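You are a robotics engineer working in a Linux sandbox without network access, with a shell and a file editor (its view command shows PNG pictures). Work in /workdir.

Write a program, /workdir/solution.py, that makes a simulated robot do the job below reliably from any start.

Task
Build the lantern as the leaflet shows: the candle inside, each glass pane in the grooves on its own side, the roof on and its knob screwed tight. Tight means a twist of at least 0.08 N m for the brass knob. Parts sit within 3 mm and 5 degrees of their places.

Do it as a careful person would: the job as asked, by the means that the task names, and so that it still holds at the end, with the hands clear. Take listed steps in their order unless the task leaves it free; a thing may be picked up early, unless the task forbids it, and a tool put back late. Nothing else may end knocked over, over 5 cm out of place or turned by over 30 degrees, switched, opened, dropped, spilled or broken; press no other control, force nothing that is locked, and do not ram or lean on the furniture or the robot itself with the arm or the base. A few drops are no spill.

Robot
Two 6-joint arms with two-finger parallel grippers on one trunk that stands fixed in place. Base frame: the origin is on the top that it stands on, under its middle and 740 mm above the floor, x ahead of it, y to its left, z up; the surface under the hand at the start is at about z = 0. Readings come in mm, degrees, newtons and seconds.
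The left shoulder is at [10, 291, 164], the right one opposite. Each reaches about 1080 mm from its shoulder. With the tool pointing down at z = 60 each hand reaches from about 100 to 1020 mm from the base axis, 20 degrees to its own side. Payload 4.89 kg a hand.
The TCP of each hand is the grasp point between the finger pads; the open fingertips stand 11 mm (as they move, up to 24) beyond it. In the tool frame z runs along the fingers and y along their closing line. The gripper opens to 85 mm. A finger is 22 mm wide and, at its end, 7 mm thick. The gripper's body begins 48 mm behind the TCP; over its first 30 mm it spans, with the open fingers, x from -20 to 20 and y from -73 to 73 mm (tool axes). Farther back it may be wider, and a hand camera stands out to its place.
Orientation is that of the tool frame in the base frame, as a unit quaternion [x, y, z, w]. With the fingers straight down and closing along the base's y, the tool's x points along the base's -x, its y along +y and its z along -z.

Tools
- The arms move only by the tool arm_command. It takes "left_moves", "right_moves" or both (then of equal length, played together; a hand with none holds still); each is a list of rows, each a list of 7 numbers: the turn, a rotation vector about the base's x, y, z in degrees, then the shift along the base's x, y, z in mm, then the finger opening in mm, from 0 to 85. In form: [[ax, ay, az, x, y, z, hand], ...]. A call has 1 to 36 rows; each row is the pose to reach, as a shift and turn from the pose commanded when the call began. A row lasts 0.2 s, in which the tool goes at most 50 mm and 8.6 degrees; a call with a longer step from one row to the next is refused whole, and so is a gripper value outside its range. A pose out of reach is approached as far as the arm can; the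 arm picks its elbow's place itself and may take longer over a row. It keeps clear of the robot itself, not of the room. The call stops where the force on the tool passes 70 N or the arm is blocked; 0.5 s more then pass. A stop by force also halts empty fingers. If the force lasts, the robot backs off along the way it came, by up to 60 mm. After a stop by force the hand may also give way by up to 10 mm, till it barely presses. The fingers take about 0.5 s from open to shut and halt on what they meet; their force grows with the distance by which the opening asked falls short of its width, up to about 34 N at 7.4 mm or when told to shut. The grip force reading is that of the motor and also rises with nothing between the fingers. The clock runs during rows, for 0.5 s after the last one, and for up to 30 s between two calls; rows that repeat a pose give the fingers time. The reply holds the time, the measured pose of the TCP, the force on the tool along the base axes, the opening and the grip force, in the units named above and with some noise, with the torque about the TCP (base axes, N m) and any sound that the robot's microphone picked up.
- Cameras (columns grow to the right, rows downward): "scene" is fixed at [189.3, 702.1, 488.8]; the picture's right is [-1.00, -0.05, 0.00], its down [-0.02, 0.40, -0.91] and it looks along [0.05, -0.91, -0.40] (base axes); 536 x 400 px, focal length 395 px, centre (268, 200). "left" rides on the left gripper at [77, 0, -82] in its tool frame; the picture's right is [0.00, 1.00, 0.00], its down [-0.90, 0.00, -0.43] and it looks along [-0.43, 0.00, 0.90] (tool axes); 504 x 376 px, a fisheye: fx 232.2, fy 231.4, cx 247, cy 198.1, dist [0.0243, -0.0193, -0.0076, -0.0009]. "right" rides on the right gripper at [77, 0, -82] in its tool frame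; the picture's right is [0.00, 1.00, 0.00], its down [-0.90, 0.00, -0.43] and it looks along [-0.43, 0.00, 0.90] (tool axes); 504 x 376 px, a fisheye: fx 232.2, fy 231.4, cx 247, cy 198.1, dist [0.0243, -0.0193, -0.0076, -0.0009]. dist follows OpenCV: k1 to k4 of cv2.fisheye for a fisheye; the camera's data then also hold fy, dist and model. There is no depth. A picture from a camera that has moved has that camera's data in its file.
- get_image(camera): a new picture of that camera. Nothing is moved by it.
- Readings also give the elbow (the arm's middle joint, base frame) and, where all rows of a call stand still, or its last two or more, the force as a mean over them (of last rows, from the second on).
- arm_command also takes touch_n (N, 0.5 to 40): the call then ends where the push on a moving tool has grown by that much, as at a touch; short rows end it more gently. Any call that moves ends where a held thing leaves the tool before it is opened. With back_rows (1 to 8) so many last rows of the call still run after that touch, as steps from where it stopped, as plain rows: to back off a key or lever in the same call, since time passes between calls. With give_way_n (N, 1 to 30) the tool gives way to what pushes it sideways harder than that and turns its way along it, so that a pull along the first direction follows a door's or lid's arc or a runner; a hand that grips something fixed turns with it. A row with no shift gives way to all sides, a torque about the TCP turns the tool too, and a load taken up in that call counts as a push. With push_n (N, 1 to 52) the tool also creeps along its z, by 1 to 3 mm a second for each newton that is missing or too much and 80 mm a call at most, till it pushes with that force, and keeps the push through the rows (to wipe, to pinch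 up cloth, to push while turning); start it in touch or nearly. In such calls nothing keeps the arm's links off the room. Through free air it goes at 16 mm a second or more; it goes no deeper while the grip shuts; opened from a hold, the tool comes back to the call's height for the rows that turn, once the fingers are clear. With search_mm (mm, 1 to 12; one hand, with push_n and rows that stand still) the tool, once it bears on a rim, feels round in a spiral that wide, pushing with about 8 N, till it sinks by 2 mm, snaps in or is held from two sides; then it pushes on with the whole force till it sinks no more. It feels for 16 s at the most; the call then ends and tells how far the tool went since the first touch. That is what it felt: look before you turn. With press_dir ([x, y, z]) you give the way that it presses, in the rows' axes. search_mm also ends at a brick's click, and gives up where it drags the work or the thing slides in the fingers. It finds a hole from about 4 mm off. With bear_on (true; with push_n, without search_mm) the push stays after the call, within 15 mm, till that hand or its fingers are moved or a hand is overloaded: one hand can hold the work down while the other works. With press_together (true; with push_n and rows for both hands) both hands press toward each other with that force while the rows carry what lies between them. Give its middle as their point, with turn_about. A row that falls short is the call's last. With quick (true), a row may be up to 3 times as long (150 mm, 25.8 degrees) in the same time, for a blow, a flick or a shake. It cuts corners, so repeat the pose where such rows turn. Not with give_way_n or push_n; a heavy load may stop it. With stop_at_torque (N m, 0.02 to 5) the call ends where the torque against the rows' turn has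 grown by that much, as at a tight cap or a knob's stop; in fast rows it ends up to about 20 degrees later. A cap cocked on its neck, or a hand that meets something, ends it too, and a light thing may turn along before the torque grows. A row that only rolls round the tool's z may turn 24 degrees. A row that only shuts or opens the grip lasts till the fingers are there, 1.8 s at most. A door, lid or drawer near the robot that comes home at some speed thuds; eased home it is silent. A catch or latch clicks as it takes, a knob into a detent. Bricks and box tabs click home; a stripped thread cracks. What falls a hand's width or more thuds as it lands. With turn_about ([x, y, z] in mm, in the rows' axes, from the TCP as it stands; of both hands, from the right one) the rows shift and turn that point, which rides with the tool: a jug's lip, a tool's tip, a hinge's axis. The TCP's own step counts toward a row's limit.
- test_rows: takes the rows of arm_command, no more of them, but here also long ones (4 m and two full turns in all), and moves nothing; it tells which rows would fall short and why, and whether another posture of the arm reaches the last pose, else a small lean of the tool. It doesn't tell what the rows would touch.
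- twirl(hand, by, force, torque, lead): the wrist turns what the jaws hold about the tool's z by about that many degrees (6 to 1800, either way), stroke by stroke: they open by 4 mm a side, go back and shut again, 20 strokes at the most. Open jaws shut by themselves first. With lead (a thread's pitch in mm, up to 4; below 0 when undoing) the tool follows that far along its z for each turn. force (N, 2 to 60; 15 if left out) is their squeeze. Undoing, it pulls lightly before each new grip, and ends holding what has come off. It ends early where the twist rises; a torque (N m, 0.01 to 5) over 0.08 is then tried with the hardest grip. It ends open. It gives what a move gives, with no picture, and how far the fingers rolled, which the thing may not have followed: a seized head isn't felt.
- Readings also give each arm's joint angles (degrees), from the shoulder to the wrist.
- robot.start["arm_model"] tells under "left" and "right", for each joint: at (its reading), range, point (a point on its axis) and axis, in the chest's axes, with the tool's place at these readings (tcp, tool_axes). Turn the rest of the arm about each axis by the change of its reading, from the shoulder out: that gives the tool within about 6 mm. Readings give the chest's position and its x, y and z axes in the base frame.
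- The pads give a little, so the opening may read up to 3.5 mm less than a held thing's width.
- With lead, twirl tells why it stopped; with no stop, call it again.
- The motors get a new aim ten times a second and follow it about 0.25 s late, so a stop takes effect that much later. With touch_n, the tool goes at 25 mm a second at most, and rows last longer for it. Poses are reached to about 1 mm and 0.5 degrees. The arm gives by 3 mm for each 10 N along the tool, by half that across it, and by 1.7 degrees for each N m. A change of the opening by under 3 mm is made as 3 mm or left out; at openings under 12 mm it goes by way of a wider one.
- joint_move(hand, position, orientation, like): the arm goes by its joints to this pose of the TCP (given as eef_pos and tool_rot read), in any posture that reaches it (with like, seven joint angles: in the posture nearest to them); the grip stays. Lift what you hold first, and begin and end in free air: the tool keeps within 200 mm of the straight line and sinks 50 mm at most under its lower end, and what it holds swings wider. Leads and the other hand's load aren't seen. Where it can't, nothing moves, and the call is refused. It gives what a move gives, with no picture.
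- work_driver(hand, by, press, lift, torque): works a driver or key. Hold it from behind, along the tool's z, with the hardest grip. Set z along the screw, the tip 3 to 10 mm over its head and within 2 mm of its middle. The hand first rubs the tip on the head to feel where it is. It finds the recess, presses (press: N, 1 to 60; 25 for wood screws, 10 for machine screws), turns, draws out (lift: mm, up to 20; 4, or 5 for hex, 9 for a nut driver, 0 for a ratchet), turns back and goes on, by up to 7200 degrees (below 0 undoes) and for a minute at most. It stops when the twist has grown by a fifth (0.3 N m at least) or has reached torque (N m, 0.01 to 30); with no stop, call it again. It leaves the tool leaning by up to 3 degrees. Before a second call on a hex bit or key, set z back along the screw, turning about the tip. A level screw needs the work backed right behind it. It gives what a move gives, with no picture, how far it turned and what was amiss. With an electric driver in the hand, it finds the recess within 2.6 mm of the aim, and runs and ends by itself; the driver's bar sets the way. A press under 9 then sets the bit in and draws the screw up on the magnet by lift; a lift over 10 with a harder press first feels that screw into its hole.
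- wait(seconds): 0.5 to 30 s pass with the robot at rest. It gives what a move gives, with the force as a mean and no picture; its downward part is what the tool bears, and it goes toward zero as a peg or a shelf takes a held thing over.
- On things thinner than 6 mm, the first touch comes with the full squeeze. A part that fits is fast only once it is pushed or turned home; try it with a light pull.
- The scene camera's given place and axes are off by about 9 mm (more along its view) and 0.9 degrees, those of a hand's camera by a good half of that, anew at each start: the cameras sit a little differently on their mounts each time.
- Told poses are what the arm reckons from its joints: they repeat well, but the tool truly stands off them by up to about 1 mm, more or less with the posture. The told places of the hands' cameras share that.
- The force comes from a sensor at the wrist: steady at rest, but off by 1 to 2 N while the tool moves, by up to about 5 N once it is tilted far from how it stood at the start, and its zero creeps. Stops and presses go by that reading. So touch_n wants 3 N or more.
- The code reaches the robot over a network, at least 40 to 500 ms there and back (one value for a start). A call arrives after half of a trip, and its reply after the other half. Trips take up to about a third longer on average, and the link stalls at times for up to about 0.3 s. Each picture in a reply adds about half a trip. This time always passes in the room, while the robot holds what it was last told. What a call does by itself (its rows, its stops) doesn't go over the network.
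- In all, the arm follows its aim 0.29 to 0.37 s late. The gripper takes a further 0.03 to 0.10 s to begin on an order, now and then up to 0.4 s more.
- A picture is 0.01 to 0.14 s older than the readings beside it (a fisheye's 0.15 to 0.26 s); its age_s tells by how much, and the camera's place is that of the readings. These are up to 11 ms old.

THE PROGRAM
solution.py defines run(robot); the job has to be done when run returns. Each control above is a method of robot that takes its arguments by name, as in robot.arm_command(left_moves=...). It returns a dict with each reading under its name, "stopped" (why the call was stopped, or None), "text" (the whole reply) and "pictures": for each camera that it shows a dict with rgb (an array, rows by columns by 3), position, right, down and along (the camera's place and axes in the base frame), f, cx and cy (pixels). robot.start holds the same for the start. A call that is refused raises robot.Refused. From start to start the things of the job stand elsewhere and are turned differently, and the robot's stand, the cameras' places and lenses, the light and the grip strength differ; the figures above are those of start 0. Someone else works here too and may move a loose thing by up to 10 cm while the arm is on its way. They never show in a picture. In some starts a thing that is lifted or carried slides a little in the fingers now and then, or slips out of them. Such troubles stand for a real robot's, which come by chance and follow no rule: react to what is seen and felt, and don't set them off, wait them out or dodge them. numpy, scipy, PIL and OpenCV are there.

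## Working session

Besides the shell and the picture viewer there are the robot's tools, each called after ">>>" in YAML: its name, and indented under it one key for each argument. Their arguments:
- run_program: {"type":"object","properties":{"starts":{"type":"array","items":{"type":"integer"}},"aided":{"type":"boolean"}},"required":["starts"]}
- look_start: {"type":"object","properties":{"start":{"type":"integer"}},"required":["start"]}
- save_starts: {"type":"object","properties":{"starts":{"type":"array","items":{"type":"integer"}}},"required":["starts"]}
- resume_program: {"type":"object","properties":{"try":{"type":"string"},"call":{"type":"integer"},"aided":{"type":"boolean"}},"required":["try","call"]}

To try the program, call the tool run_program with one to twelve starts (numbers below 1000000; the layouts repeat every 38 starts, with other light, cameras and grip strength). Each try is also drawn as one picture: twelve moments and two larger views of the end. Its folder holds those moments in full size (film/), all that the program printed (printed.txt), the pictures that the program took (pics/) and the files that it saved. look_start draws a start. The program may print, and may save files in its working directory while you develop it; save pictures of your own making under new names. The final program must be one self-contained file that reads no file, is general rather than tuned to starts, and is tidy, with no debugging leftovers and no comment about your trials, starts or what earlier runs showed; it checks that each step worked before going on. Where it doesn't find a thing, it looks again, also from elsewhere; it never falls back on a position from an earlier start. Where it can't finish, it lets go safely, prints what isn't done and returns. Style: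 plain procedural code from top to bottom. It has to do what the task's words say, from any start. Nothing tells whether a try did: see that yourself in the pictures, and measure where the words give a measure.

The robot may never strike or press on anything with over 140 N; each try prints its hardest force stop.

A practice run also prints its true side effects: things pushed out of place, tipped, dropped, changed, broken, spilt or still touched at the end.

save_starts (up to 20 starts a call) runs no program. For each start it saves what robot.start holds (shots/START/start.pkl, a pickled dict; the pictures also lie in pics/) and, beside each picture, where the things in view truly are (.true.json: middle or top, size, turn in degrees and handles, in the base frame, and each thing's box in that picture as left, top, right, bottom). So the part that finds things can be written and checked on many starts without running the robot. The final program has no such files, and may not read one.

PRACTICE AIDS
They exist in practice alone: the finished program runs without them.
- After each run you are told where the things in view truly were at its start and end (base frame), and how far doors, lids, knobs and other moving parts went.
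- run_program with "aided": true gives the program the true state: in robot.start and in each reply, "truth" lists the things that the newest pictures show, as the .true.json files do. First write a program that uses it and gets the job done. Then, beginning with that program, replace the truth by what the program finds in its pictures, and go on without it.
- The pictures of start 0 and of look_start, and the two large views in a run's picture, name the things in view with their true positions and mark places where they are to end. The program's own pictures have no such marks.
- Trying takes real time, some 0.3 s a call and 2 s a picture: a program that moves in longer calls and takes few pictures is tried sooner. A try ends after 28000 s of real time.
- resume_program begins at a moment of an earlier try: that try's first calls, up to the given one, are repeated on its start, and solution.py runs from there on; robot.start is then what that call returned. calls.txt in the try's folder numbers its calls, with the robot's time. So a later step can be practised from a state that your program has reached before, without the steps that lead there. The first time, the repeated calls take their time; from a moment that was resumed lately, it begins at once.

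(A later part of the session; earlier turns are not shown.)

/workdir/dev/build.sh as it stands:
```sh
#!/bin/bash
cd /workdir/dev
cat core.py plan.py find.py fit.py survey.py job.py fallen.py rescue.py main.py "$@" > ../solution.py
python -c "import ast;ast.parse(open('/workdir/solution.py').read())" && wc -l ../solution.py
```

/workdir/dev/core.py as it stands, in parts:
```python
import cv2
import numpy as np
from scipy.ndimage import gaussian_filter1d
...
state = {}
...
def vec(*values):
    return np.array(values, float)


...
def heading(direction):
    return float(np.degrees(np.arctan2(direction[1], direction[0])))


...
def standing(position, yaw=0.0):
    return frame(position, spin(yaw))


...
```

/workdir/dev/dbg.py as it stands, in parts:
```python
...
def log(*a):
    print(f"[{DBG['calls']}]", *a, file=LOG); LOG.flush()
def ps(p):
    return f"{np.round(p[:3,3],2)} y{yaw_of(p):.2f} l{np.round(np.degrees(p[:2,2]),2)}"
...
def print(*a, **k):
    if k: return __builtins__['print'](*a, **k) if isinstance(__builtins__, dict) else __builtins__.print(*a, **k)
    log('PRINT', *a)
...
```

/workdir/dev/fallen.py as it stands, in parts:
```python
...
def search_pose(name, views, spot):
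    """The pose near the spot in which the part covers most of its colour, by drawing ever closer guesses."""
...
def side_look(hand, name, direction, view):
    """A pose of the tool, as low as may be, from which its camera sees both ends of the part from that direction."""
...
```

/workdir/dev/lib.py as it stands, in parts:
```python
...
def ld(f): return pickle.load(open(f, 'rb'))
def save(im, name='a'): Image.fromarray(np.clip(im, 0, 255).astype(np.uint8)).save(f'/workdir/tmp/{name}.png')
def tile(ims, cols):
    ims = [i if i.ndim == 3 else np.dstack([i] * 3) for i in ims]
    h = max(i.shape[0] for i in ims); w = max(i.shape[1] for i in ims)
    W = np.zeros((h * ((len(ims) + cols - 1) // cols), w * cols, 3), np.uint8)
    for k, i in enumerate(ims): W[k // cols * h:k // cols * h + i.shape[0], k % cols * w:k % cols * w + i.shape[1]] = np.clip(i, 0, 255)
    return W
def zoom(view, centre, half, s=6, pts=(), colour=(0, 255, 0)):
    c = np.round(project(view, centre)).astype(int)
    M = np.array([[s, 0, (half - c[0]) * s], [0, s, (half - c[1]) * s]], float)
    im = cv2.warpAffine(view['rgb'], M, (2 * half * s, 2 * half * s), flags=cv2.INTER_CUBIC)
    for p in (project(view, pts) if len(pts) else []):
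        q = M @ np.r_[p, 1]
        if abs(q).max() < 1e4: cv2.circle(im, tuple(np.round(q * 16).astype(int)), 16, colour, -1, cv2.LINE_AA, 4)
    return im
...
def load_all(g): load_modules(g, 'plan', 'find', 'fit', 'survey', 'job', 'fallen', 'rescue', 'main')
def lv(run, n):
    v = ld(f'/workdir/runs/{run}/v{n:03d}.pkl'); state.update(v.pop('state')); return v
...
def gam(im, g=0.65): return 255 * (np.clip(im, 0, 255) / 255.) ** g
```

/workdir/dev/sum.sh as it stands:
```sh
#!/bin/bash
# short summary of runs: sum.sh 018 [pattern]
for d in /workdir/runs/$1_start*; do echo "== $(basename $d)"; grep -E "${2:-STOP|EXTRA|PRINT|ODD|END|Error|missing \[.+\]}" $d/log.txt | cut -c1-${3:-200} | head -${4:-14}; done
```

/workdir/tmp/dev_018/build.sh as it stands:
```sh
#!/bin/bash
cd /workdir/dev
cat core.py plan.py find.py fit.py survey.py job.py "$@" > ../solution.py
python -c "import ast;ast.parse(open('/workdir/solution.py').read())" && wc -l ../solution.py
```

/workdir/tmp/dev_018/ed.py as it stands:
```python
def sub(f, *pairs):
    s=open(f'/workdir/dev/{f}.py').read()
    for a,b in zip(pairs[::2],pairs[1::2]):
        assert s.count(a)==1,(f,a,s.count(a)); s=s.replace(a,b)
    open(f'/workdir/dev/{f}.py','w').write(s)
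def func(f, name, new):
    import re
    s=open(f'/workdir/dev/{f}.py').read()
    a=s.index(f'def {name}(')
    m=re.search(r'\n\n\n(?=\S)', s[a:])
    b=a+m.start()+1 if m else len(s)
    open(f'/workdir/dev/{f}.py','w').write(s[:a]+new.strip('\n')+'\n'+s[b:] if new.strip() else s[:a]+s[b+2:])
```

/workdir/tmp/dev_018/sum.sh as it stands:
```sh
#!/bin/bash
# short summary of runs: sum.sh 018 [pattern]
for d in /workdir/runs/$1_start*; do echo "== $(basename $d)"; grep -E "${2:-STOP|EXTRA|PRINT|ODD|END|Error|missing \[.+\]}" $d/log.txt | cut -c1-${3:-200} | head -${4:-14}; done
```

>>> run_program:
  starts: [3,5,12,22,26,31]
  aided: true

```text
start 3: the program ran to its end; ended at 257 s after 136 calls; force stops 0; side effects: none; picture: runs/034_start3/film.png
truly, at the start (base frame, mm): lantern base middle [216.0, 68.0, 15.0], turned 129.0 degrees; grooved post middle [397.0, -56.0, 71.0], turned 101.0 degrees; grooved post middle [406.0, -103.0, 71.0], turned -169.0 degrees; grooved post middle [415.0, -150.0, 71.0], turned 101.0 degrees; grooved post middle [425.0, -197.0, 71.0], turned -169.0 degrees; battery candle middle [442.0, 117.0, 17.0], turned 39.0 degrees; glass pane middle [277.0, 265.0, 60.0], turned -67.0 degrees; glass pane middle [412.0, 351.0, 60.0], turned -102.0 degrees; glass pane middle [232.0, 369.0, 60.0], turned -67.0 degrees; glass pane middle [390.0, 239.0, 60.0], turned -102.0 degrees; copper roof middle [248.0, -169.0, 32.0], turned -97.0 degrees; brass knob middle [360.0, 114.0, 13.0], turned -32.0 degrees; lantern leaflet middle [634.0, -38.0, 133.0], turned -80.0 degrees; post holder middle [411.0, -126.0, 11.0], turned -79.0 degrees; pane holder middle [401.0, 295.0, 10.0], turned -102.0 degrees
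truly, at the end (base frame, mm): lantern base middle [216.0, 68.0, 15.0], turned 129.0 degrees; grooved post middle [397.0, -56.0, 71.0], turned 101.0 degrees; grooved post middle [406.0, -103.0, 71.0], turned -169.0 degrees; grooved post middle [415.0, -150.0, 71.0], turned 101.0 degrees; grooved post middle [425.0, -197.0, 71.0], turned -169.0 degrees; battery candle middle [478.0, 61.0, 17.0], turned -105.0 degrees; glass pane middle [277.0, 265.0, 60.0], turned -67.0 degrees; glass pane middle [412.0, 351.0, 60.0], turned -102.0 degrees; glass pane middle [232.0, 369.0, 60.0], turned -67.0 degrees; glass pane middle [390.0, 239.0, 60.0], turned -102.0 degrees; copper roof middle [248.0, -169.0, 32.0], turned -97.0 degrees; brass knob middle [359.0, 114.0, 13.0], turned -32.0 degrees; lantern leaflet middle [634.0, -38.0, 133.0], turned -80.0 degrees; post holder middle [411.0, -126.0, 11.0], turned -79.0 degrees; pane holder middle [401.0, 295.0, 10.0], turned -102.0 degrees; pane holder middle [253.0, 316.0, 10.0], turned -67.0 degrees

start 5: the program ran to its end; ended at 251 s after 134 calls; force stops 0; side effects: none; picture: runs/034_start5/film.png
truly, at the start (base frame, mm): lantern base middle [299.0, 53.0, 15.0], turned -172.0 degrees; grooved post middle [380.0, -121.0, 71.0], turned 101.0 degrees; grooved post middle [389.0, -168.0, 71.0], turned -169.0 degrees; grooved post middle [398.0, -215.0, 71.0], turned 101.0 degrees; grooved post middle [407.0, -262.0, 71.0], turned -169.0 degrees; battery candle middle [240.0, -140.0, 17.0], turned -114.0 degrees; glass pane middle [163.0, 166.0, 60.0], turned -71.0 degrees; glass pane middle [277.0, 309.0, 60.0], turned -94.0 degrees; glass pane middle [130.0, 275.0, 60.0], turned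 -71.0 degrees; glass pane middle [271.0, 195.0, 60.0], turned -94.0 degrees; copper roof middle [188.0, -287.0, 32.0], turned 137.0 degrees; brass knob middle [402.0, 108.0, 13.0], turned 67.0 degrees; pane holder middle [274.0, 252.0, 10.0], turned -94.0 degrees; pane holder middle [146.0, 220.0, 10.0], turned -71.0 degrees; lantern leaflet middle [593.0, 27.0, 133.0], turned -79.0 degrees; post holder middle [394.0, -192.0, 11.0], turned -79.0 degrees
truly, at the end (base frame, mm): lantern base middle [299.0, 53.0, 15.0], turned -172.0 degrees; grooved post middle [380.0, -121.0, 71.0], turned 101.0 degrees; grooved post middle [389.0, -168.0, 71.0], turned -169.0 degrees; grooved post middle [398.0, -215.0, 71.0], turned 101.0 degrees; grooved post middle [407.0, -262.0, 71.0], turned -169.0 degrees; battery candle middle [262.0, -91.0, 17.0], turned -121.0 degrees; glass pane middle [166.0, 167.0, 60.0], turned -71.0 degrees; glass pane middle [277.0, 309.0, 60.0], turned -94.0 degrees; glass pane middle [131.0, 275.0, 60.0], turned -71.0 degrees; glass pane middle [271.0, 195.0, 60.0], turned -94.0 degrees; copper roof middle [188.0, -287.0, 32.0], turned 137.0 degrees; brass knob middle [402.0, 108.0, 13.0], turned 67.0 degrees; post holder middle [394.0, -192.0, 11.0], turned -79.0 degrees; lantern leaflet middle [593.0, 27.0, 133.0], turned -79.0 degrees; pane holder middle [147.0, 220.0, 10.0], turned -71.0 degrees; pane holder middle [274.0, 252.0, 10.0], turned -94.0 degrees

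start 12: the program ran to its end; ended at 255 s after 128 calls; force stops 0; side effects: none; picture: runs/034_start12/film.png
truly, at the start (base frame, mm): lantern base middle [188.0, -64.0, 15.0], turned -82.0 degrees; grooved post middle [438.0, -78.0, 71.0], turned 76.0 degrees; grooved post middle [427.0, -124.0, 71.0], turned 166.0 degrees; grooved post middle [416.0, -171.0, 71.0], turned 76.0 degrees; grooved post middle [405.0, -218.0, 71.0], turned 166.0 degrees; battery candle middle [114.0, -190.0, 17.0], turned -109.0 degrees; glass pane middle [234.0, 167.0, 60.0], turned -65.0 degrees; glass pane middle [389.0, 178.0, 60.0], turned -73.0 degrees; glass pane middle [185.0, 270.0, 60.0], turned -65.0 degrees; glass pane middle [425.0, 70.0, 60.0], turned -73.0 degrees; copper roof middle [272.0, -325.0, 32.0], turned 102.0 degrees; brass knob middle [85.0, -127.0, 13.0], turned -151.0 degrees; post holder middle [421.0, -148.0, 11.0], turned -104.0 degrees; lantern leaflet middle [637.0, 47.0, 133.0], turned -101.0 degrees; pane holder middle [407.0, 124.0, 10.0], turned -73.0 degrees
truly, at the end (base frame, mm): lantern base middle [188.0, -64.0, 15.0], turned -82.0 degrees; grooved post middle [438.0, -78.0, 71.0], turned 76.0 degrees; grooved post middle [427.0, -124.0, 71.0], turned 166.0 degrees; grooved post middle [416.0, -171.0, 71.0], turned 76.0 degrees; grooved post middle [405.0, -218.0, 71.0], turned 166.0 degrees; battery candle middle [112.0, -187.0, 17.0], turned -120.0 degrees; glass pane middle [234.0, 167.0, 60.0], turned -65.0 degrees; glass pane middle [389.0, 178.0, 60.0], turned -73.0 degrees; glass pane middle [185.0, 270.0, 60.0], turned -65.0 degrees; glass pane middle [425.0, 70.0, 60.0], turned -73.0 degrees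; copper roof middle [272.0, -325.0, 32.0], turned 102.0 degrees; brass knob middle [85.0, -127.0, 13.0], turned -151.0 degrees; post holder middle [421.0, -148.0, 11.0], turned -104.0 degrees; pane holder middle [208.0, 218.0, 10.0], turned -65.0 degrees

start 22: the program ran to its end; ended at 309 s after 134 calls; force stops 0; side effects: none; picture: runs/034_start22/film.png
truly, at the start (base frame, mm): lantern base middle [197.0, 63.0, 15.0], turned 173.0 degrees; grooved post middle [387.0, -119.0, 71.0], turned 99.0 degrees; grooved post middle [395.0, -166.0, 71.0], turned -171.0 degrees; grooved post middle [403.0, -213.0, 71.0], turned 99.0 degrees; grooved post middle [410.0, -261.0, 71.0], turned -171.0 degrees; battery candle middle [384.0, 13.0, 17.0], turned -100.0 degrees; glass pane middle [262.0, 214.0, 60.0], turned -74.0 degrees; glass pane middle [349.0, 253.0, 60.0], turned -91.0 degrees; glass pane middle [231.0, 323.0, 60.0], turned -74.0 degrees; glass pane middle [351.0, 139.0, 60.0], turned -91.0 degrees; copper roof middle [217.0, -110.0, 32.0], turned -171.0 degrees; brass knob middle [485.0, 245.0, 13.0], turned 125.0 degrees; lantern leaflet middle [611.0, -10.0, 133.0], turned -92.0 degrees; post holder middle [399.0, -190.0, 11.0], turned -81.0 degrees; pane holder middle [350.0, 196.0, 10.0], turned -91.0 degrees; pane holder middle [245.0, 268.0, 10.0], turned -74.0 degrees
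truly, at the end (base frame, mm): lantern base middle [197.0, 63.0, 15.0], turned 173.0 degrees; grooved post middle [387.0, -119.0, 71.0], turned 99.0 degrees; grooved post middle [395.0, -166.0, 71.0], turned -171.0 degrees; grooved post middle [403.0, -213.0, 71.0], turned 99.0 degrees; grooved post middle [410.0, -261.0, 71.0], turned -171.0 degrees; battery candle middle [360.0, -3.0, 17.0], turned -96.0 degrees; glass pane middle [262.0, 214.0, 60.0], turned -74.0 degrees; glass pane middle [349.0, 253.0, 60.0], turned -91.0 degrees; glass pane middle [231.0, 323.0, 60.0], turned -74.0 degrees; glass pane middle [351.0, 139.0, 60.0], turned -91.0 degrees; copper roof middle [217.0, -110.0, 32.0], turned -171.0 degrees; brass knob middle [485.0, 245.0, 13.0], turned 125.0 degrees; post holder middle [399.0, -190.0, 11.0], turned -81.0 degrees; lantern leaflet middle [611.0, -10.0, 133.0], turned -92.0 degrees; pane holder middle [350.0, 196.0, 10.0], turned -91.0 degrees; pane holder middle [245.0, 268.0, 10.0], turned -74.0 degrees

start 26: the program ran to its end; ended at 264 s after 135 calls; force stops 0; side effects: none; picture: runs/034_start26/film.png
truly, at the start (base frame, mm): lantern base middle [326.0, -20.0, 15.0], turned -165.0 degrees; grooved post middle [381.0, -143.0, 71.0], turned 99.0 degrees; grooved post middle [388.0, -191.0, 71.0], turned -171.0 degrees; grooved post middle [396.0, -238.0, 71.0], turned 99.0 degrees; grooved post middle [404.0, -285.0, 71.0], turned -171.0 degrees; battery candle middle [264.0, -141.0, 17.0], turned -93.0 degrees; glass pane middle [145.0, 193.0, 60.0], turned -114.0 degrees; glass pane middle [332.0, 307.0, 60.0], turned -103.0 degrees; glass pane middle [191.0, 297.0, 60.0], turned -114.0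 degrees; glass pane middle [309.0, 195.0, 60.0], turned -103.0 degrees; copper roof middle [142.0, -8.0, 32.0], turned 95.0 degrees; brass knob middle [564.0, -196.0, 13.0], turned -9.0 degrees; lantern leaflet middle [611.0, 62.0, 133.0], turned -77.0 degrees; pane holder middle [320.0, 251.0, 10.0], turned -103.0 degrees; post holder middle [392.0, -214.0, 11.0], turned -81.0 degrees
truly, at the end (base frame, mm): lantern base middle [326.0, -20.0, 15.0], turned -165.0 degrees; grooved post middle [381.0, -143.0, 71.0], turned 99.0 degrees; grooved post middle [388.0, -191.0, 71.0], turned -171.0 degrees; grooved post middle [396.0, -238.0, 71.0], turned 99.0 degrees; grooved post middle [404.0, -285.0, 71.0], turned -171.0 degrees; battery candle middle [296.0, -173.0, 13.0], turned 113.0 degrees; glass pane middle [145.0, 193.0, 60.0], turned -114.0 degrees; glass pane middle [332.0, 307.0, 60.0], turned -103.0 degrees; glass pane middle [191.0, 297.0, 60.0], turned -114.0 degrees; glass pane middle [309.0, 195.0, 60.0], turned -103.0 degrees; copper roof middle [142.0, -8.0, 32.0], turned 95.0 degrees; brass knob middle [564.0, -196.0, 13.0], turned -9.0 degrees; post holder middle [392.0, -214.0, 11.0], turned -81.0 degrees

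start 31: the program ran to its end; ended at 245 s after 135 calls; force stops 0; side effects: none; picture: runs/034_start31/film.png
truly, at the start (base frame, mm): lantern base middle [180.0, 137.0, 15.0], turned 170.0 degrees; grooved post middle [370.0, -81.0, 71.0], turned 106.0 degrees; grooved post middle [382.0, -127.0, 71.0], turned -164.0 degrees; grooved post middle [395.0, -173.0, 71.0], turned 106.0 degrees; grooved post middle [408.0, -220.0, 71.0], turned -164.0 degrees; battery candle middle [251.0, -18.0, 17.0], turned -118.0 degrees; glass pane middle [248.0, 314.0, 60.0], turned -89.0 degrees; glass pane middle [382.0, 392.0, 60.0], turned -112.0 degrees; glass pane middle [246.0, 428.0, 60.0], turned -89.0 degrees; glass pane middle [341.0, 285.0, 60.0], turned -112.0 degrees; copper roof middle [169.0, -218.0, 32.0], turned 24.0 degrees; brass knob middle [370.0, 193.0, 13.0], turned -44.0 degrees; pane holder middle [362.0, 338.0, 10.0], turned -112.0 degrees; lantern leaflet middle [626.0, 25.0, 133.0], turned -102.0 degrees; pane holder middle [246.0, 371.0, 10.0], turned -89.0 degrees; post holder middle [389.0, -150.0, 11.0], turned -74.0 degrees
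truly, at the end (base frame, mm): lantern base middle [180.0, 137.0, 15.0], turned 170.0 degrees; grooved post middle [370.0, -81.0, 71.0], turned 106.0 degrees; grooved post middle [382.0, -127.0, 71.0], turned -164.0 degrees; grooved post middle [395.0, -173.0, 71.0], turned 106.0 degrees; grooved post middle [408.0, -220.0, 71.0], turned -164.0 degrees; battery candle middle [231.0, 24.0, 17.0], turned -114.0 degrees; glass pane middle [248.0, 314.0, 60.0], turned -89.0 degrees; glass pane middle [382.0, 392.0, 60.0], turned -112.0 degrees; glass pane middle [246.0, 428.0, 60.0], turned -89.0 degrees; glass pane middle [341.0, 285.0, 60.0], turned -112.0 degrees; copper roof middle [169.0, -218.0, 32.0], turned 24.0 degrees; brass knob middle [370.0, 193.0, 13.0], turned -44.0 degrees; post holder middle [389.0, -150.0, 11.0], turned -74.0 degrees; lantern leaflet middle [626.0, 25.0, 133.0], turned -102.0 degrees
```

```bash
cd /workdir; tail -n 7 runs/034_start3/log.txt | cut -c1-200; for s in 5 12 22 26 31; do tail -n 2 runs/034_start$s/log.txt | head -1 | cut -c1-150; done
```

```text
  File "solution.py", line 1435, in examine
    goal = side_look(hand, name, yaw_of(spot) + side, views[0])
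  File "solution.py", line 1410, in side_look
    for height, slant, aside, yaw in lattice((60, 95, 130, 190), (0.9, 0.6), (0, 25, -25), (0, 85, -85, 45, -45)):
                                     ~~~~~~~^^^^^^^^^^^^^^^^^^^^^^^^^^^^^^^^^^^^^^^^^^^^^^^^^^^^^^^^^^^^^^^^^^^^^
TypeError: lattice() takes 3 positional arguments but 4 were given

TypeError: lattice() takes 3 positional arguments but 4 were given
TypeError: lattice() takes 3 positional arguments but 4 were given
TypeError: lattice() takes 3 positional arguments but 4 were given
TypeError: lattice() takes 3 positional arguments but 4 were given
TypeError: lattice() takes 3 positional arguments but 4 were given
```

```bash
cd /workdir/dev; cat > tmp_edit.py <<'E'
from ed import *
func('core','lattice','''
def lattice(*axes):
    return np.array(list(product(*axes)), float)
''')
sub('core','import cv2\n','from itertools import product\n\nimport cv2\n')
E
python tmp_edit.py; cat > t4.py <<'E'
from lib import *
import re,ast,time
load_all(globals())
state.update(ld('/workdir/runs/033_start22/state525.pkl'))
for run,ids,name,spot in (('033_start31',(90,91,92),'post 3',standing([344,0,14],6)),('033_start22',(106,107,108),'red',standing([204,160,14]))):
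    views=[lv(run,i) for i in ids]
    p=state['things'][name]=search_pose(name,views,spot)
    t=time.time()
    for side in (90,-90):
        g=side_look(views[0]['hand'],name,heading(p[:3,2])+side,views[0]); print(g is not None and ps(g),time.time()-t)
E
python t4.py; ./build.sh dbg.py xdrop.py
```

```text
[ 434.58 -132.96   95.  ] y-170.46 l[0. 0.] 0.06851434707641602
[396.23  68.98  60.  ] y139.54 l[0. 0.] 0.07900357246398926
False 0.07130908966064453
False 0.14344429969787598
1824 ../solution.py
```

>>> run_program:
  starts: [3,12,22,26,31]
  aided: true

```text
start 3: the program ran to its end; ended at 1336 s after 990 calls; force stops 0; side effects: lantern candle is still touched; picture: runs/035_start3/film.png
truly, at the start (base frame, mm): lantern base middle [216.0, 68.0, 15.0], turned 129.0 degrees; grooved post middle [397.0, -56.0, 71.0], turned 101.0 degrees; grooved post middle [406.0, -103.0, 71.0], turned -169.0 degrees; grooved post middle [415.0, -150.0, 71.0], turned 101.0 degrees; grooved post middle [425.0, -197.0, 71.0], turned -169.0 degrees; battery candle middle [442.0, 117.0, 17.0], turned 39.0 degrees; glass pane middle [277.0, 265.0, 60.0], turned -67.0 degrees; glass pane middle [412.0, 351.0, 60.0], turned -102.0 degrees; glass pane middle [232.0, 369.0, 60.0], turned -67.0 degrees; glass pane middle [390.0, 239.0, 60.0], turned -102.0 degrees; copper roof middle [248.0, -169.0, 32.0], turned -97.0 degrees; brass knob middle [360.0, 114.0, 13.0], turned -32.0 degrees; lantern leaflet middle [634.0, -38.0, 133.0], turned -80.0 degrees; post holder middle [411.0, -126.0, 11.0], turned -79.0 degrees; pane holder middle [401.0, 295.0, 10.0], turned -102.0 degrees
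truly, at the end (base frame, mm): lantern base middle [204.0, 78.0, 15.0], turned 129.0 degrees; grooved post middle [397.0, -56.0, 71.0], turned 101.0 degrees; grooved post middle [406.0, -103.0, 71.0], turned -169.0 degrees; grooved post middle [415.0, -150.0, 71.0], turned 101.0 degrees; grooved post middle [425.0, -197.0, 71.0], turned -169.0 degrees; battery candle middle [202.0, 77.0, 38.0], turned 162.0 degrees; glass pane middle [277.0, 265.0, 60.0], turned -67.0 degrees; glass pane middle [412.0, 351.0, 60.0], turned -102.0 degrees; glass pane middle [232.0, 369.0, 60.0], turned -67.0 degrees; glass pane middle [390.0, 239.0, 60.0], turned -102.0 degrees; copper roof middle [248.0, -169.0, 32.0], turned -97.0 degrees; brass knob middle [360.0, 114.0, 13.0], turned -32.0 degrees; pane holder middle [253.0, 316.0, 10.0], turned -67.0 degrees; post holder middle [411.0, -126.0, 11.0], turned -79.0 degrees; pane holder middle [401.0, 295.0, 10.0], turned -102.0 degrees; lantern leaflet middle [634.0, -38.0, 133.0], turned -80.0 degrees

start 12: the program ran to its end; ended at 1828 s after 1141 calls; force stops 0; side effects: lantern post3 is still touched; picture: runs/035_start12/film.png
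truly, at the start (base frame, mm): lantern base middle [188.0, -64.0, 15.0], turned -82.0 degrees; grooved post middle [438.0, -78.0, 71.0], turned 76.0 degrees; grooved post middle [427.0, -124.0, 71.0], turned 166.0 degrees; grooved post middle [416.0, -171.0, 71.0], turned 76.0 degrees; grooved post middle [405.0, -218.0, 71.0], turned 166.0 degrees; battery candle middle [114.0, -190.0, 17.0], turned -109.0 degrees; glass pane middle [234.0, 167.0, 60.0], turned -65.0 degrees; glass pane middle [389.0, 178.0, 60.0], turned -73.0 degrees; glass pane middle [185.0, 270.0, 60.0], turned -65.0 degrees; glass pane middle [425.0, 70.0, 60.0], turned -73.0 degrees; copper roof middle [272.0, -325.0, 32.0], turned 102.0 degrees; brass knob middle [85.0, -127.0, 13.0], turned -151.0 degrees; post holder middle [421.0, -148.0, 11.0], turned -104.0 degrees; lantern leaflet middle [637.0, 47.0, 133.0], turned -101.0 degrees; pane holder middle [407.0, 124.0, 10.0], turned -73.0 degrees
truly, at the end (base frame, mm): lantern base middle [188.0, -63.0, 15.0], turned -83.0 degrees; grooved post middle [438.0, -78.0, 71.0], turned 76.0 degrees; grooved post middle [427.0, -124.0, 71.0], turned 166.0 degrees; grooved post middle [145.0, -24.0, 92.0], turned -83.0 degrees; grooved post middle [404.0, -217.0, 71.0], turned 166.0 degrees; battery candle middle [187.0, -63.0, 39.0], turned 146.0 degrees; glass pane middle [234.0, 167.0, 60.0], turned -65.0 degrees; glass pane middle [389.0, 178.0, 60.0], turned -73.0 degrees; glass pane middle [185.0, 270.0, 60.0], turned -65.0 degrees; glass pane middle [425.0, 70.0, 60.0], turned -73.0 degrees; copper roof middle [272.0, -325.0, 32.0], turned 102.0 degrees; brass knob middle [85.0, -127.0, 13.0], turned -151.0 degrees; pane holder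 middle [208.0, 218.0, 10.0], turned -65.0 degrees; pane holder middle [407.0, 124.0, 10.0], turned -73.0 degrees; post holder middle [421.0, -148.0, 11.0], turned -104.0 degrees

start 22: the program ran to its end; ended at 2416 s after 1077 calls; force stops 0; side effects: none; picture: runs/035_start22/film.png
truly, at the start (base frame, mm): lantern base middle [197.0, 63.0, 15.0], turned 173.0 degrees; grooved post middle [387.0, -119.0, 71.0], turned 99.0 degrees; grooved post middle [395.0, -166.0, 71.0], turned -171.0 degrees; grooved post middle [403.0, -213.0, 71.0], turned 99.0 degrees; grooved post middle [410.0, -261.0, 71.0], turned -171.0 degrees; battery candle middle [384.0, 13.0, 17.0], turned -100.0 degrees; glass pane middle [262.0, 214.0, 60.0], turned -74.0 degrees; glass pane middle [349.0, 253.0, 60.0], turned -91.0 degrees; glass pane middle [231.0, 323.0, 60.0], turned -74.0 degrees; glass pane middle [351.0, 139.0, 60.0], turned -91.0 degrees; copper roof middle [217.0, -110.0, 32.0], turned -171.0 degrees; brass knob middle [485.0, 245.0, 13.0], turned 125.0 degrees; lantern leaflet middle [611.0, -10.0, 133.0], turned -92.0 degrees; post holder middle [399.0, -190.0, 11.0], turned -81.0 degrees; pane holder middle [350.0, 196.0, 10.0], turned -91.0 degrees; pane holder middle [245.0, 268.0, 10.0], turned -74.0 degrees
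truly, at the end (base frame, mm): lantern base middle [194.0, 61.0, 15.0], turned 175.0 degrees; grooved post middle [235.0, 13.0, 69.0], turned 85.0 degrees; grooved post middle [243.0, 102.0, 69.0], turned 175.0 degrees; grooved post middle [152.0, 110.0, 69.0], turned -95.0 degrees; grooved post middle [145.0, 20.0, 69.0], turned -5.0 degrees; battery candle middle [194.0, 62.0, 39.0], turned -41.0 degrees; glass pane middle [194.0, 166.0, 14.0], turned -58.0 degrees; glass pane middle [349.0, 253.0, 60.0], turned -91.0 degrees; glass pane middle [234.0, 326.0, 60.0], turned -70.0 degrees; glass pane middle [351.0, 139.0, 60.0], turned -91.0 degrees; copper roof middle [217.0, -110.0, 32.0], turned -171.0 degrees; brass knob middle [485.0, 245.0, 13.0], turned 125.0 degrees; pane holder middle [254.0, 272.0, 10.0], turned -70.0 degrees; pane holder middle [350.0, 196.0, 10.0], turned -91.0 degrees

start 26: the program ran to its end; ended at 900 s after 457 calls; force stops 0; side effects: none; picture: runs/035_start26/film.png
truly, at the start (base frame, mm): lantern base middle [326.0, -20.0, 15.0], turned -165.0 degrees; grooved post middle [381.0, -143.0, 71.0], turned 99.0 degrees; grooved post middle [388.0, -191.0, 71.0], turned -171.0 degrees; grooved post middle [396.0, -238.0, 71.0], turned 99.0 degrees; grooved post middle [404.0, -285.0, 71.0], turned -171.0 degrees; battery candle middle [264.0, -141.0, 17.0], turned -93.0 degrees; glass pane middle [145.0, 193.0, 60.0], turned -114.0 degrees; glass pane middle [332.0, 307.0, 60.0], turned -103.0 degrees; glass pane middle [191.0, 297.0, 60.0], turned -114.0 degrees; glass pane middle [309.0, 195.0, 60.0], turned -103.0 degrees; copper roof middle [142.0, -8.0, 32.0], turned 95.0 degrees; brass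 knob middle [564.0, -196.0, 13.0], turned -9.0 degrees; lantern leaflet middle [611.0, 62.0, 133.0], turned -77.0 degrees; pane holder middle [320.0, 251.0, 10.0], turned -103.0 degrees; post holder middle [392.0, -214.0, 11.0], turned -81.0 degrees
truly, at the end (base frame, mm): lantern base middle [326.0, -20.0, 15.0], turned -165.0 degrees; grooved post middle [367.0, -32.0, 30.0], turned -102.0 degrees; grooved post middle [389.0, -191.0, 71.0], turned -171.0 degrees; grooved post middle [397.0, -238.0, 71.0], turned 99.0 degrees; grooved post middle [404.0, -285.0, 71.0], turned -171.0 degrees; battery candle middle [325.0, -20.0, 39.0], turned -16.0 degrees; glass pane middle [145.0, 193.0, 60.0], turned -114.0 degrees; glass pane middle [332.0, 307.0, 60.0], turned -103.0 degrees; glass pane middle [191.0, 297.0, 60.0], turned -114.0 degrees; glass pane middle [309.0, 195.0, 60.0], turned -103.0 degrees; copper roof middle [142.0, -8.0, 32.0], turned 95.0 degrees; brass knob middle [564.0, -196.0, 13.0], turned -9.0 degrees; post holder middle [393.0, -214.0, 11.0], turned -81.0 degrees; lantern leaflet middle [611.0, 62.0, 133.0], turned -77.0 degrees; pane holder middle [320.0, 251.0, 10.0], turned -103.0 degrees; pane holder middle [166.0, 246.0, 10.0], turned -114.0 degrees

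start 31: the program ran to its end; ended at 1645 s after 901 calls; force stops 0; side effects: lantern post2 is still touched; picture: runs/035_start31/film.png
truly, at the start (base frame, mm): lantern base middle [180.0, 137.0, 15.0], turned 170.0 degrees; grooved post middle [370.0, -81.0, 71.0], turned 106.0 degrees; grooved post middle [382.0, -127.0, 71.0], turned -164.0 degrees; grooved post middle [395.0, -173.0, 71.0], turned 106.0 degrees; grooved post middle [408.0, -220.0, 71.0], turned -164.0 degrees; battery candle middle [251.0, -18.0, 17.0], turned -118.0 degrees; glass pane middle [248.0, 314.0, 60.0], turned -89.0 degrees; glass pane middle [382.0, 392.0, 60.0], turned -112.0 degrees; glass pane middle [246.0, 428.0, 60.0], turned -89.0 degrees; glass pane middle [341.0, 285.0, 60.0], turned -112.0 degrees; copper roof middle [169.0, -218.0, 32.0], turned 24.0 degrees; brass knob middle [370.0, 193.0, 13.0], turned -44.0 degrees; pane holder middle [362.0, 338.0, 10.0], turned -112.0 degrees; lantern leaflet middle [626.0, 25.0, 133.0], turned -102.0 degrees; pane holder middle [246.0, 371.0, 10.0], turned -89.0 degrees; post holder middle [389.0, -150.0, 11.0], turned -74.0 degrees
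truly, at the end (base frame, mm): lantern base middle [179.0, 137.0, 15.0], turned 171.0 degrees; grooved post middle [370.0, -81.0, 71.0], turned 105.0 degrees; grooved post middle [396.0, -10.0, 372.0], turned 150.0 degrees; grooved post middle [142.0, 189.0, 69.0], turned -100.0 degrees; grooved post middle [408.0, -220.0, 71.0], turned -165.0 degrees; battery candle middle [179.0, 137.0, 39.0], turned 47.0 degrees; glass pane middle [248.0, 314.0, 60.0], turned -89.0 degrees; glass pane middle [382.0, 392.0, 60.0], turned -112.0 degrees; glass pane middle [246.0, 428.0, 60.0], turned -89.0 degrees; glass pane middle [341.0, 285.0, 60.0], turned -112.0 degrees; copper roof middle [169.0, -218.0, 32.0], turned 24.0 degrees; brass knob middle [370.0, 193.0, 13.0], turned -44.0 degrees; lantern leaflet middle [626.0, 25.0, 133.0], turned -102.0 degrees; post holder middle [389.0, -150.0, 11.0], turned -75.0 degrees
```

```bash
cd /workdir; dev/sum.sh 035 "PRINT|RESULT|DRAG|STOP arm|crash|Error|  top|PICK|HAND" 130 22 | cut -c1-130
```

```text
== 035_start12
[173] RESULT candle True 0
[249]   top [0.2  0.17 0.16 0.   0.41]
[249] PICK post 1 tilt 107.3
[262] HAND OVER l t496.4 p[394.0, -134.3, 78.7] F[0.8, -1.5, -0.3] T[0.19, 0.07, 0.05] gap 16.0 [ 0.   11.45 25.  ] y-90.00 l[  0.
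[313] PRINT At the post 1: the post 1 is not to be seen in its place
[368]   top [-0.    0.01  0.01 -0.44  0.  ]
[368] PICK post 1 tilt 87.0
[379] HAND OVER l t711.9 p[311.5, -87.5, 69.5] F[0.4, -0.9, -1.0] T[0.13, 0.04, -0.03] gap 16.0 [ 0.   11.51 65.  ] y-90.00 l[  0.
[533] PRINT At the post 1: the post 1 does not go in
[684] PRINT At the post 1: the post 1 does not go in
[846] PRINT At the post 1: the post 1 does not go in
[989] PRINT At the post 1: the post 1 does not go in
[1141] PRINT At the post 1: the post 1 does not go in
[1141] RESULT post 1 False 6
== 035_start22
[179] RESULT candle True 0
[236] PRINT At the post 1: the post 1 is not where it was
[275] PRINT At the post 1: the post 1 is not where it was
[314] PRINT At the post 1: the post 1 is not where it was
[369]   top [-0.98 -0.65 -0.57  0.    0.  ]
[369] PICK post 1 tilt 114.8
[383] HAND OVER l t869.7 p[435.4, -138.9, 71.9] F[1.9, 1.1, -0.1] T[-0.16, 0.25, 0.04] gap 16.1 [ 0.   11.83 65.  ] y-90.00 l[  0.
[462] RESULT post 1 True 3
[548] RESULT post 2 True 0
[634] RESULT post 3 True 0
[726] RESULT post 4 True 0
[803]   top [-0.86 -0.86 -0.61 -0.85  0.  ]
[803] PICK red tilt 58.9
[803] DRAG red
[810] PRINT At the red: the red had to be drawn into the open
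[857]   top [-0.86 -0.86 -0.86]
[857] PICK red tilt 83.6
[857] DRAG red
[862] PRINT At the red: the red had to be drawn into the open
[911]   top [-0.86 -0.86 -0.86]
[911] PICK red tilt 83.5
[911] DRAG red
== 035_start26
[142] PICK candle tilt 95.0
[152] HAND OVER l t297.9 p[276.1, -142.8, 57.9] F[0.3, 0.2, -0.8] T[-0.05, 0.05, -0.03] gap 37.6 [ 0.    8.68 -5.  ] y-90.00 l[  0
[194] RESULT candle True 0
[252] PRINT At the post 1: the post 1 is not to be seen in its place
[294] PRINT At the post 1: the post 1 is not to be seen in its place
[336] PRINT At the post 1: the post 1 is not to be seen in its place
[375] PRINT At the post 1: the post 1 is not where it was
[415] PRINT At the post 1: the post 1 is not to be seen in its place
[457] PRINT At the post 1: the post 1 is not to be seen in its place
[457] RESULT post 1 False 6
== 035_start3
[142] PICK candle tilt 85.5
[150] HAND OVER l t286.5 p[311.3, 99.6, 57.5] F[0.7, -1.0, -1.2] T[0.14, 0.11, -0.02] gap 35.9 [ 0.    8.49 -5.  ] y-90.00 l[  0. 
[291] PRINT At the candle: the candle does not go in
[414] PRINT At the candle: the candle does not go in
[556] PRINT At the candle: the candle does not go in
[693] PRINT At the candle: the candle does not go in
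[826] PRINT At the candle: the candle does not go in
[990] PRINT At the candle: the candle does not go in
[990] RESULT candle False 6
== 035_start31
[173] RESULT candle True 0
[248]   top [ 0.05 -0.18 -0.49 -0.5  -0.05]
[248] PICK post 1 tilt 96.1
[260] HAND OVER l t448.5 p[319.2, -170.7, 54.5] F[0.6, -0.1, -0.5] T[0.0, 0.08, -0.01] gap 16.0 [ 0.   11.56 65.  ] y-90.00 l[  0.
[278] PRINT At the post 1: cannot tell where a post's grooves are
[342]   top [-0.08  0.31  0.39  0.49 -0.02]
[342] PICK post 1 tilt 95.1
[357] HAND OVER l t625.5 p[319.1, -165.0, 55.6] F[0.4, -0.2, -0.9] T[0.02, 0.05, -0.02] gap 16.0 [-0.   17.12 65.  ] y-90.00 l[  0
[404] RESULT post 1 True 1
[477]   top [1.03 0.63 0.7  0.   1.05]
[477] PICK post 2 tilt 82.5
[485] HAND OVER l t840.9 p[274.2, 31.9, 55.0] F[0.2, 0.3, -0.9] T[-0.03, 0.01, -0.02] gap 16.0 [ 0.   11.35 65.  ] y-90.00 l[  0. 
[491] PRINT At the post 2: the post 2 is not where it was
[555]   top [1.1  0.76 0.56 0.77 1.04]
[555] PICK post 2 tilt 82.1
[563] HAND OVER l t1001.6 p[274.4, 32.5, 55.8] F[1.0, 0.2, -1.4] T[-0.02, 0.15, 0.01] gap 16.0 [ 0.   11.38 65.  ] y-90.00 l[  0. 
[565] STOP arm_command stopped in row 18 (left hand): the held thing left the tool; the commanded pose is now the measured one
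[565] PRINT At the post 2: the left arm stopped: stopped in row 18 (left hand): the held thing left the tool; the commanded pose i
[623]   top [0.76 0.51 0.41 0.99 0.  ]
[623] PICK post 2 tilt 97.8
[637] HAND OVER l t1143.9 p[359.7, 116.0, 56.3] F[0.0, 0.6, -1.2] T[-0.07, 0.01, -0.01] gap 16.0 [ 0.   10.77 65.  ] y-90.00 l[  0
[651] PRINT At the post 2: the post 2 is not where it was
```

```bash
cd /workdir; cat > dev/seg.sh <<'E'
#!/bin/bash
# seg.sh RUN START fromcall tocall [width]
awk -v a=$3 -v b=$4 '{n=substr($1,2)+0; if(n>=a&&n<=b)print}' /workdir/runs/$1_start$2/log.txt | grep -vE "${X:-found |FIND|STOCK|weight|ODD|plan |  fit base|missing}" | sed -E 's/ +/ /g; s/ T\[[^]]*\]//' | cut -c1-${5:-175}
E
chmod +x dev/seg.sh; dev/seg.sh 035 3 142 200 | grep -v "s0.4 q" | head -24; echo; dev/seg.sh 035 12 249 313 | head -22
```

```text
[142] search candle [30, 31, 32, 33, 34] [324.7 101.2 19.2] tilt 86.8 | err [16.6 3. 1.7] yaw 0.0 tilt 94
[142] fit candle v[30, 31, 32, 33, 34] s3 q[0.95 0.94 0.95 0.82 0.84] d[ 0.92 -0.68 0.09] r[-0.09 -1.38 0. ] [316.9 100.28 17.68] y83.32 l[56.95 4.41] | err [16.8 2.6 1. ] yaw
[142] PICK candle tilt 85.5
[146] fit candle v[35] s2 q[0.9] d[-0.02 -0.08 -0.23] r[-0.1 0.7 -0. ] [316.64 100.24 18.92] y95.13 l[57.07 5.13] | err [16.6 2.8 0.9] yaw 0.0 tilt 94
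[150] picked True l t286.5 p[311.3, 99.6, 57.5] F[0.7, -1.0, -1.2] gap 35.9
[150] HAND OVER l t286.5 p[311.3, 99.6, 57.5] F[0.7, -1.0, -1.2] gap 35.9 [ 0. 8.49 -5. ] y-90.00 l[ 0. -57.3]
[156] fit candle v[36] s2 q[0.73] d[-0.48 -0.01 0. ] r[-0. -0. -0.] [386.43 -4.67 354.1 ] y60.08 l[-0.02 -0.08] | err [-1.6 0.3 16.1] yaw 0.0 tilt 176
[160] fit candle v[37] s2 q[0.8] d[ 1.53 -0.65 0. ] r[-0. 0. -0.] [387.76 -3.67 354.1 ] y60.08 l[-0.02 -0.08] | err [-0.2 1.3 15.1] yaw 0.0 tilt 176
[170] fit candle v[38] s1.2 q[0.51] d[ 0.33 -0.14 0.02] r[ 0. -0.08 0. ] [387.77 -3.7 352.82] y60.03 l[ 0.22 -0.11] | err [-0.2 1.3 15.8] yaw 0.0 tilt 176
[170] fit candle v[38] s1.2 q[0.52] d[ 0.35 -0.29 0.04] r[ 0. -0.08 0. ] [387.91 -3.76 352.54] y60.03 l[ 0.22 -0.11] | err [-0. 1.2 15.5] yaw 0.0 tilt 176
[170] fit candle v[38] s1.2 q[0.52] d[ 0.34 -0.14 0.02] r[ 0. -0.07 0. ] [387.75 -3.68 352.82] y60.03 l[ 0.31 -0.15] | err [-0.2 1.3 15.8] yaw 0.0 tilt 176
[170] fit candle v[38] s1.2 q[0.51] d[ 0.35 -0.11 0.02] r[ 0. -0.07 0. ] [387.78 -3.69 352.82] y60.03 l[ 0.13 -0.05] | err [-0.2 1.3 15.8] yaw 0.0 tilt 176
[170] fit candle v[38] s1.2 q[0.5] d[ 0.35 -0.13 0.02] r[ 0. -0.03 0. ] [387.77 -3.68 352.82] y60.03 l[ 0.24 -0.07] | err [-0.2 1.3 15.8] yaw 0.0 tilt 176
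[170] handed r t320.2 p[387.9, -4.1, 382.7] F[-0.3, 0.1, -1.1] gap 37.3
[170] PUT right grip [-0.33 -0.2 29.89] y90.01 l[-0.03 -0.13]
[186] peck candle off [1.1 0.1] -> above 14.6 r t339.4 p[216.7, 69.1, 66.8] F[-0.3, -0.2, 0.0] gap 37.3
[193] peck candle off [ 2.8 -0. ] -> above 14.7 r t347.3 p[215.4, 68.9, 66.9] F[-0.6, 0.2, 0.0] gap 37.3

[249] search post 1 [52, 53, 54, 55, 56] [ 359. -127. 26.8] tilt 107.2 | err [ 6. -0. 4.8] yaw 1.4 tilt 77
[249] fit post 1 v[52, 53, 54, 55, 56] s3 q[0.61 0.44 0.4 0.31 0.35] d[ 1.37 -0.51 -0.35] r[ 0.17 -0.66 -0. ] [ 420.51 -138.82 45.64] y-100.24 l[-53.81 9.78] | err [ 6.5 -0.7 
[249] top [0.2 0.17 0.16 0. 0.41]
[249] PICK post 1 tilt 107.3
[253] fit post 1 v[57] s2 q[0.59] d[ 0.24 -0.01 -0.4 ] r[ 0. -0.17 -0. ] [ 420.85 -139.13 45.75] y-100.47 l[-53.78 9.95] | err [ 6.8 -0.8 4.4] yaw 0.5 tilt 77
[262] picked True l t496.4 p[394.0, -134.3, 78.7] F[0.8, -1.5, -0.3] gap 16.0
[262] HAND OVER l t496.4 p[394.0, -134.3, 78.7] F[0.8, -1.5, -0.3] gap 16.0 [ 0. 11.45 25. ] y-90.00 l[ 0. -57.3]
[269] fit post 1 v[58] s2 q[0.43] d[1.7 0.07 0. ] r[-0. -0. -0.07] [391.22 -4.17 325.5 ] y60.01 l[-0.02 -0.08] | err [-1.8 2.7 -7.5] yaw 0.0 tilt 175
[273] fit post 1 v[59] s2 q[0.42] d[2.24 2.41 0. ] r[ 0. -0. 1.22] [390.25 -1.02 325.5 ] y61.23 l[-0.02 -0.08] | err [-2.8 5.9 -7.5] yaw 1.2 tilt 175
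[273] grooves [0.11 0.65 0.25 0.09]
[277] fit post 1 v[60] s2 q[0.27] d[0.91 1.62 0. ] r[-0. -0. 0.8] [388.68 -2. 325.5 ] y152.03 l[-0.02 -0.08] | err [-4.3 4.9 -7.5] yaw 2.0 tilt 175
[281] fit post 1 v[61] s2 q[0.31] d[-3.73 2.32 0. ] r[ 0. 0. -0.91] [390.89 -5.8 325.5 ] y151.12 l[-0.02 -0.08] | err [-2.1 1.1 -7.5] yaw 1.1 tilt 175
[281] grooves [0.06 0.81 0.23 0.08]
[291] ends post 1 v62 d[-2.1 -0. ] pitch 0.0 | err [ 0. -0.4 -6.7] yaw -0.1 tilt 175
[291] fit post 1 v[62] s0 q[0.8] d[-0.11 0. 0. ] r[ 0. 0.13 -0.01] [393.11 -6.21 325.3 ] y-119.08 l[-0.08 -0.23] | err [ 0. -0.5 -6.7] yaw -0.1 tilt 175
[291] handed r t547.3 p[391.2, -5.5, 435.9] F[0.6, 0.5, 0.4] gap 16.0
[291] PUT right grip [ -0.15 -2.09 110.6 ] y90.01 l[ 0.13 -0.01]
[295] ends post 1 v63 d[-0.1 -7.2] pitch 0.0 | err [ 0.1 -0.2 -14. ] yaw 0.6 tilt 175
[295] fit post 1 v[63] s0 q[0.79] d[-0.17 0. 0. ] r[-0. 0.12 -0. ] [243.92 -56.61 157.01] y97.57 l[0.12 0.32] | err [ 0.1 -0.2 -14. ] yaw 0.6 tilt 175
[299] ends post 1 v64 d[-0.1 -0. ] pitch 0.2 | err [ -0.7 0.2 -14.1] yaw 0.6 tilt 175
[299] fit post 1 v[64] s0 q[0.68] d[-0.1 -0. -0. ] r[-0. 0.08 -0.01] [234.91 -89.01 86.91] y97.56 l[0.38 0.21] | err [ -0.7 0.2 -14.1] yaw 0.6 tilt 175
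[308] peck post 1 off [-0.5 0.3] -> above 3.3 r t575.4 p[241.5, -101.8, 125.1] F[0.1, -0.3, 0.8] gap 16.0
```

```bash
cd /workdir/dev; cat > t4.py <<'E'
from lib import *
load_all(globals())
ims=[]
for i in (52,53,54,55,56):
    v=lv('035_start12',i); ims.append(gam(zoom(v,vec(353,-127,22),75,2)))
for i in (30,31,32,33,34):
    v=lv('035_start3',i); ims.append(gam(zoom(v,vec(320,100,18),50,3),0.9))
save(tile(ims,5))
E
python t4.py
```

```text
(no output)
```

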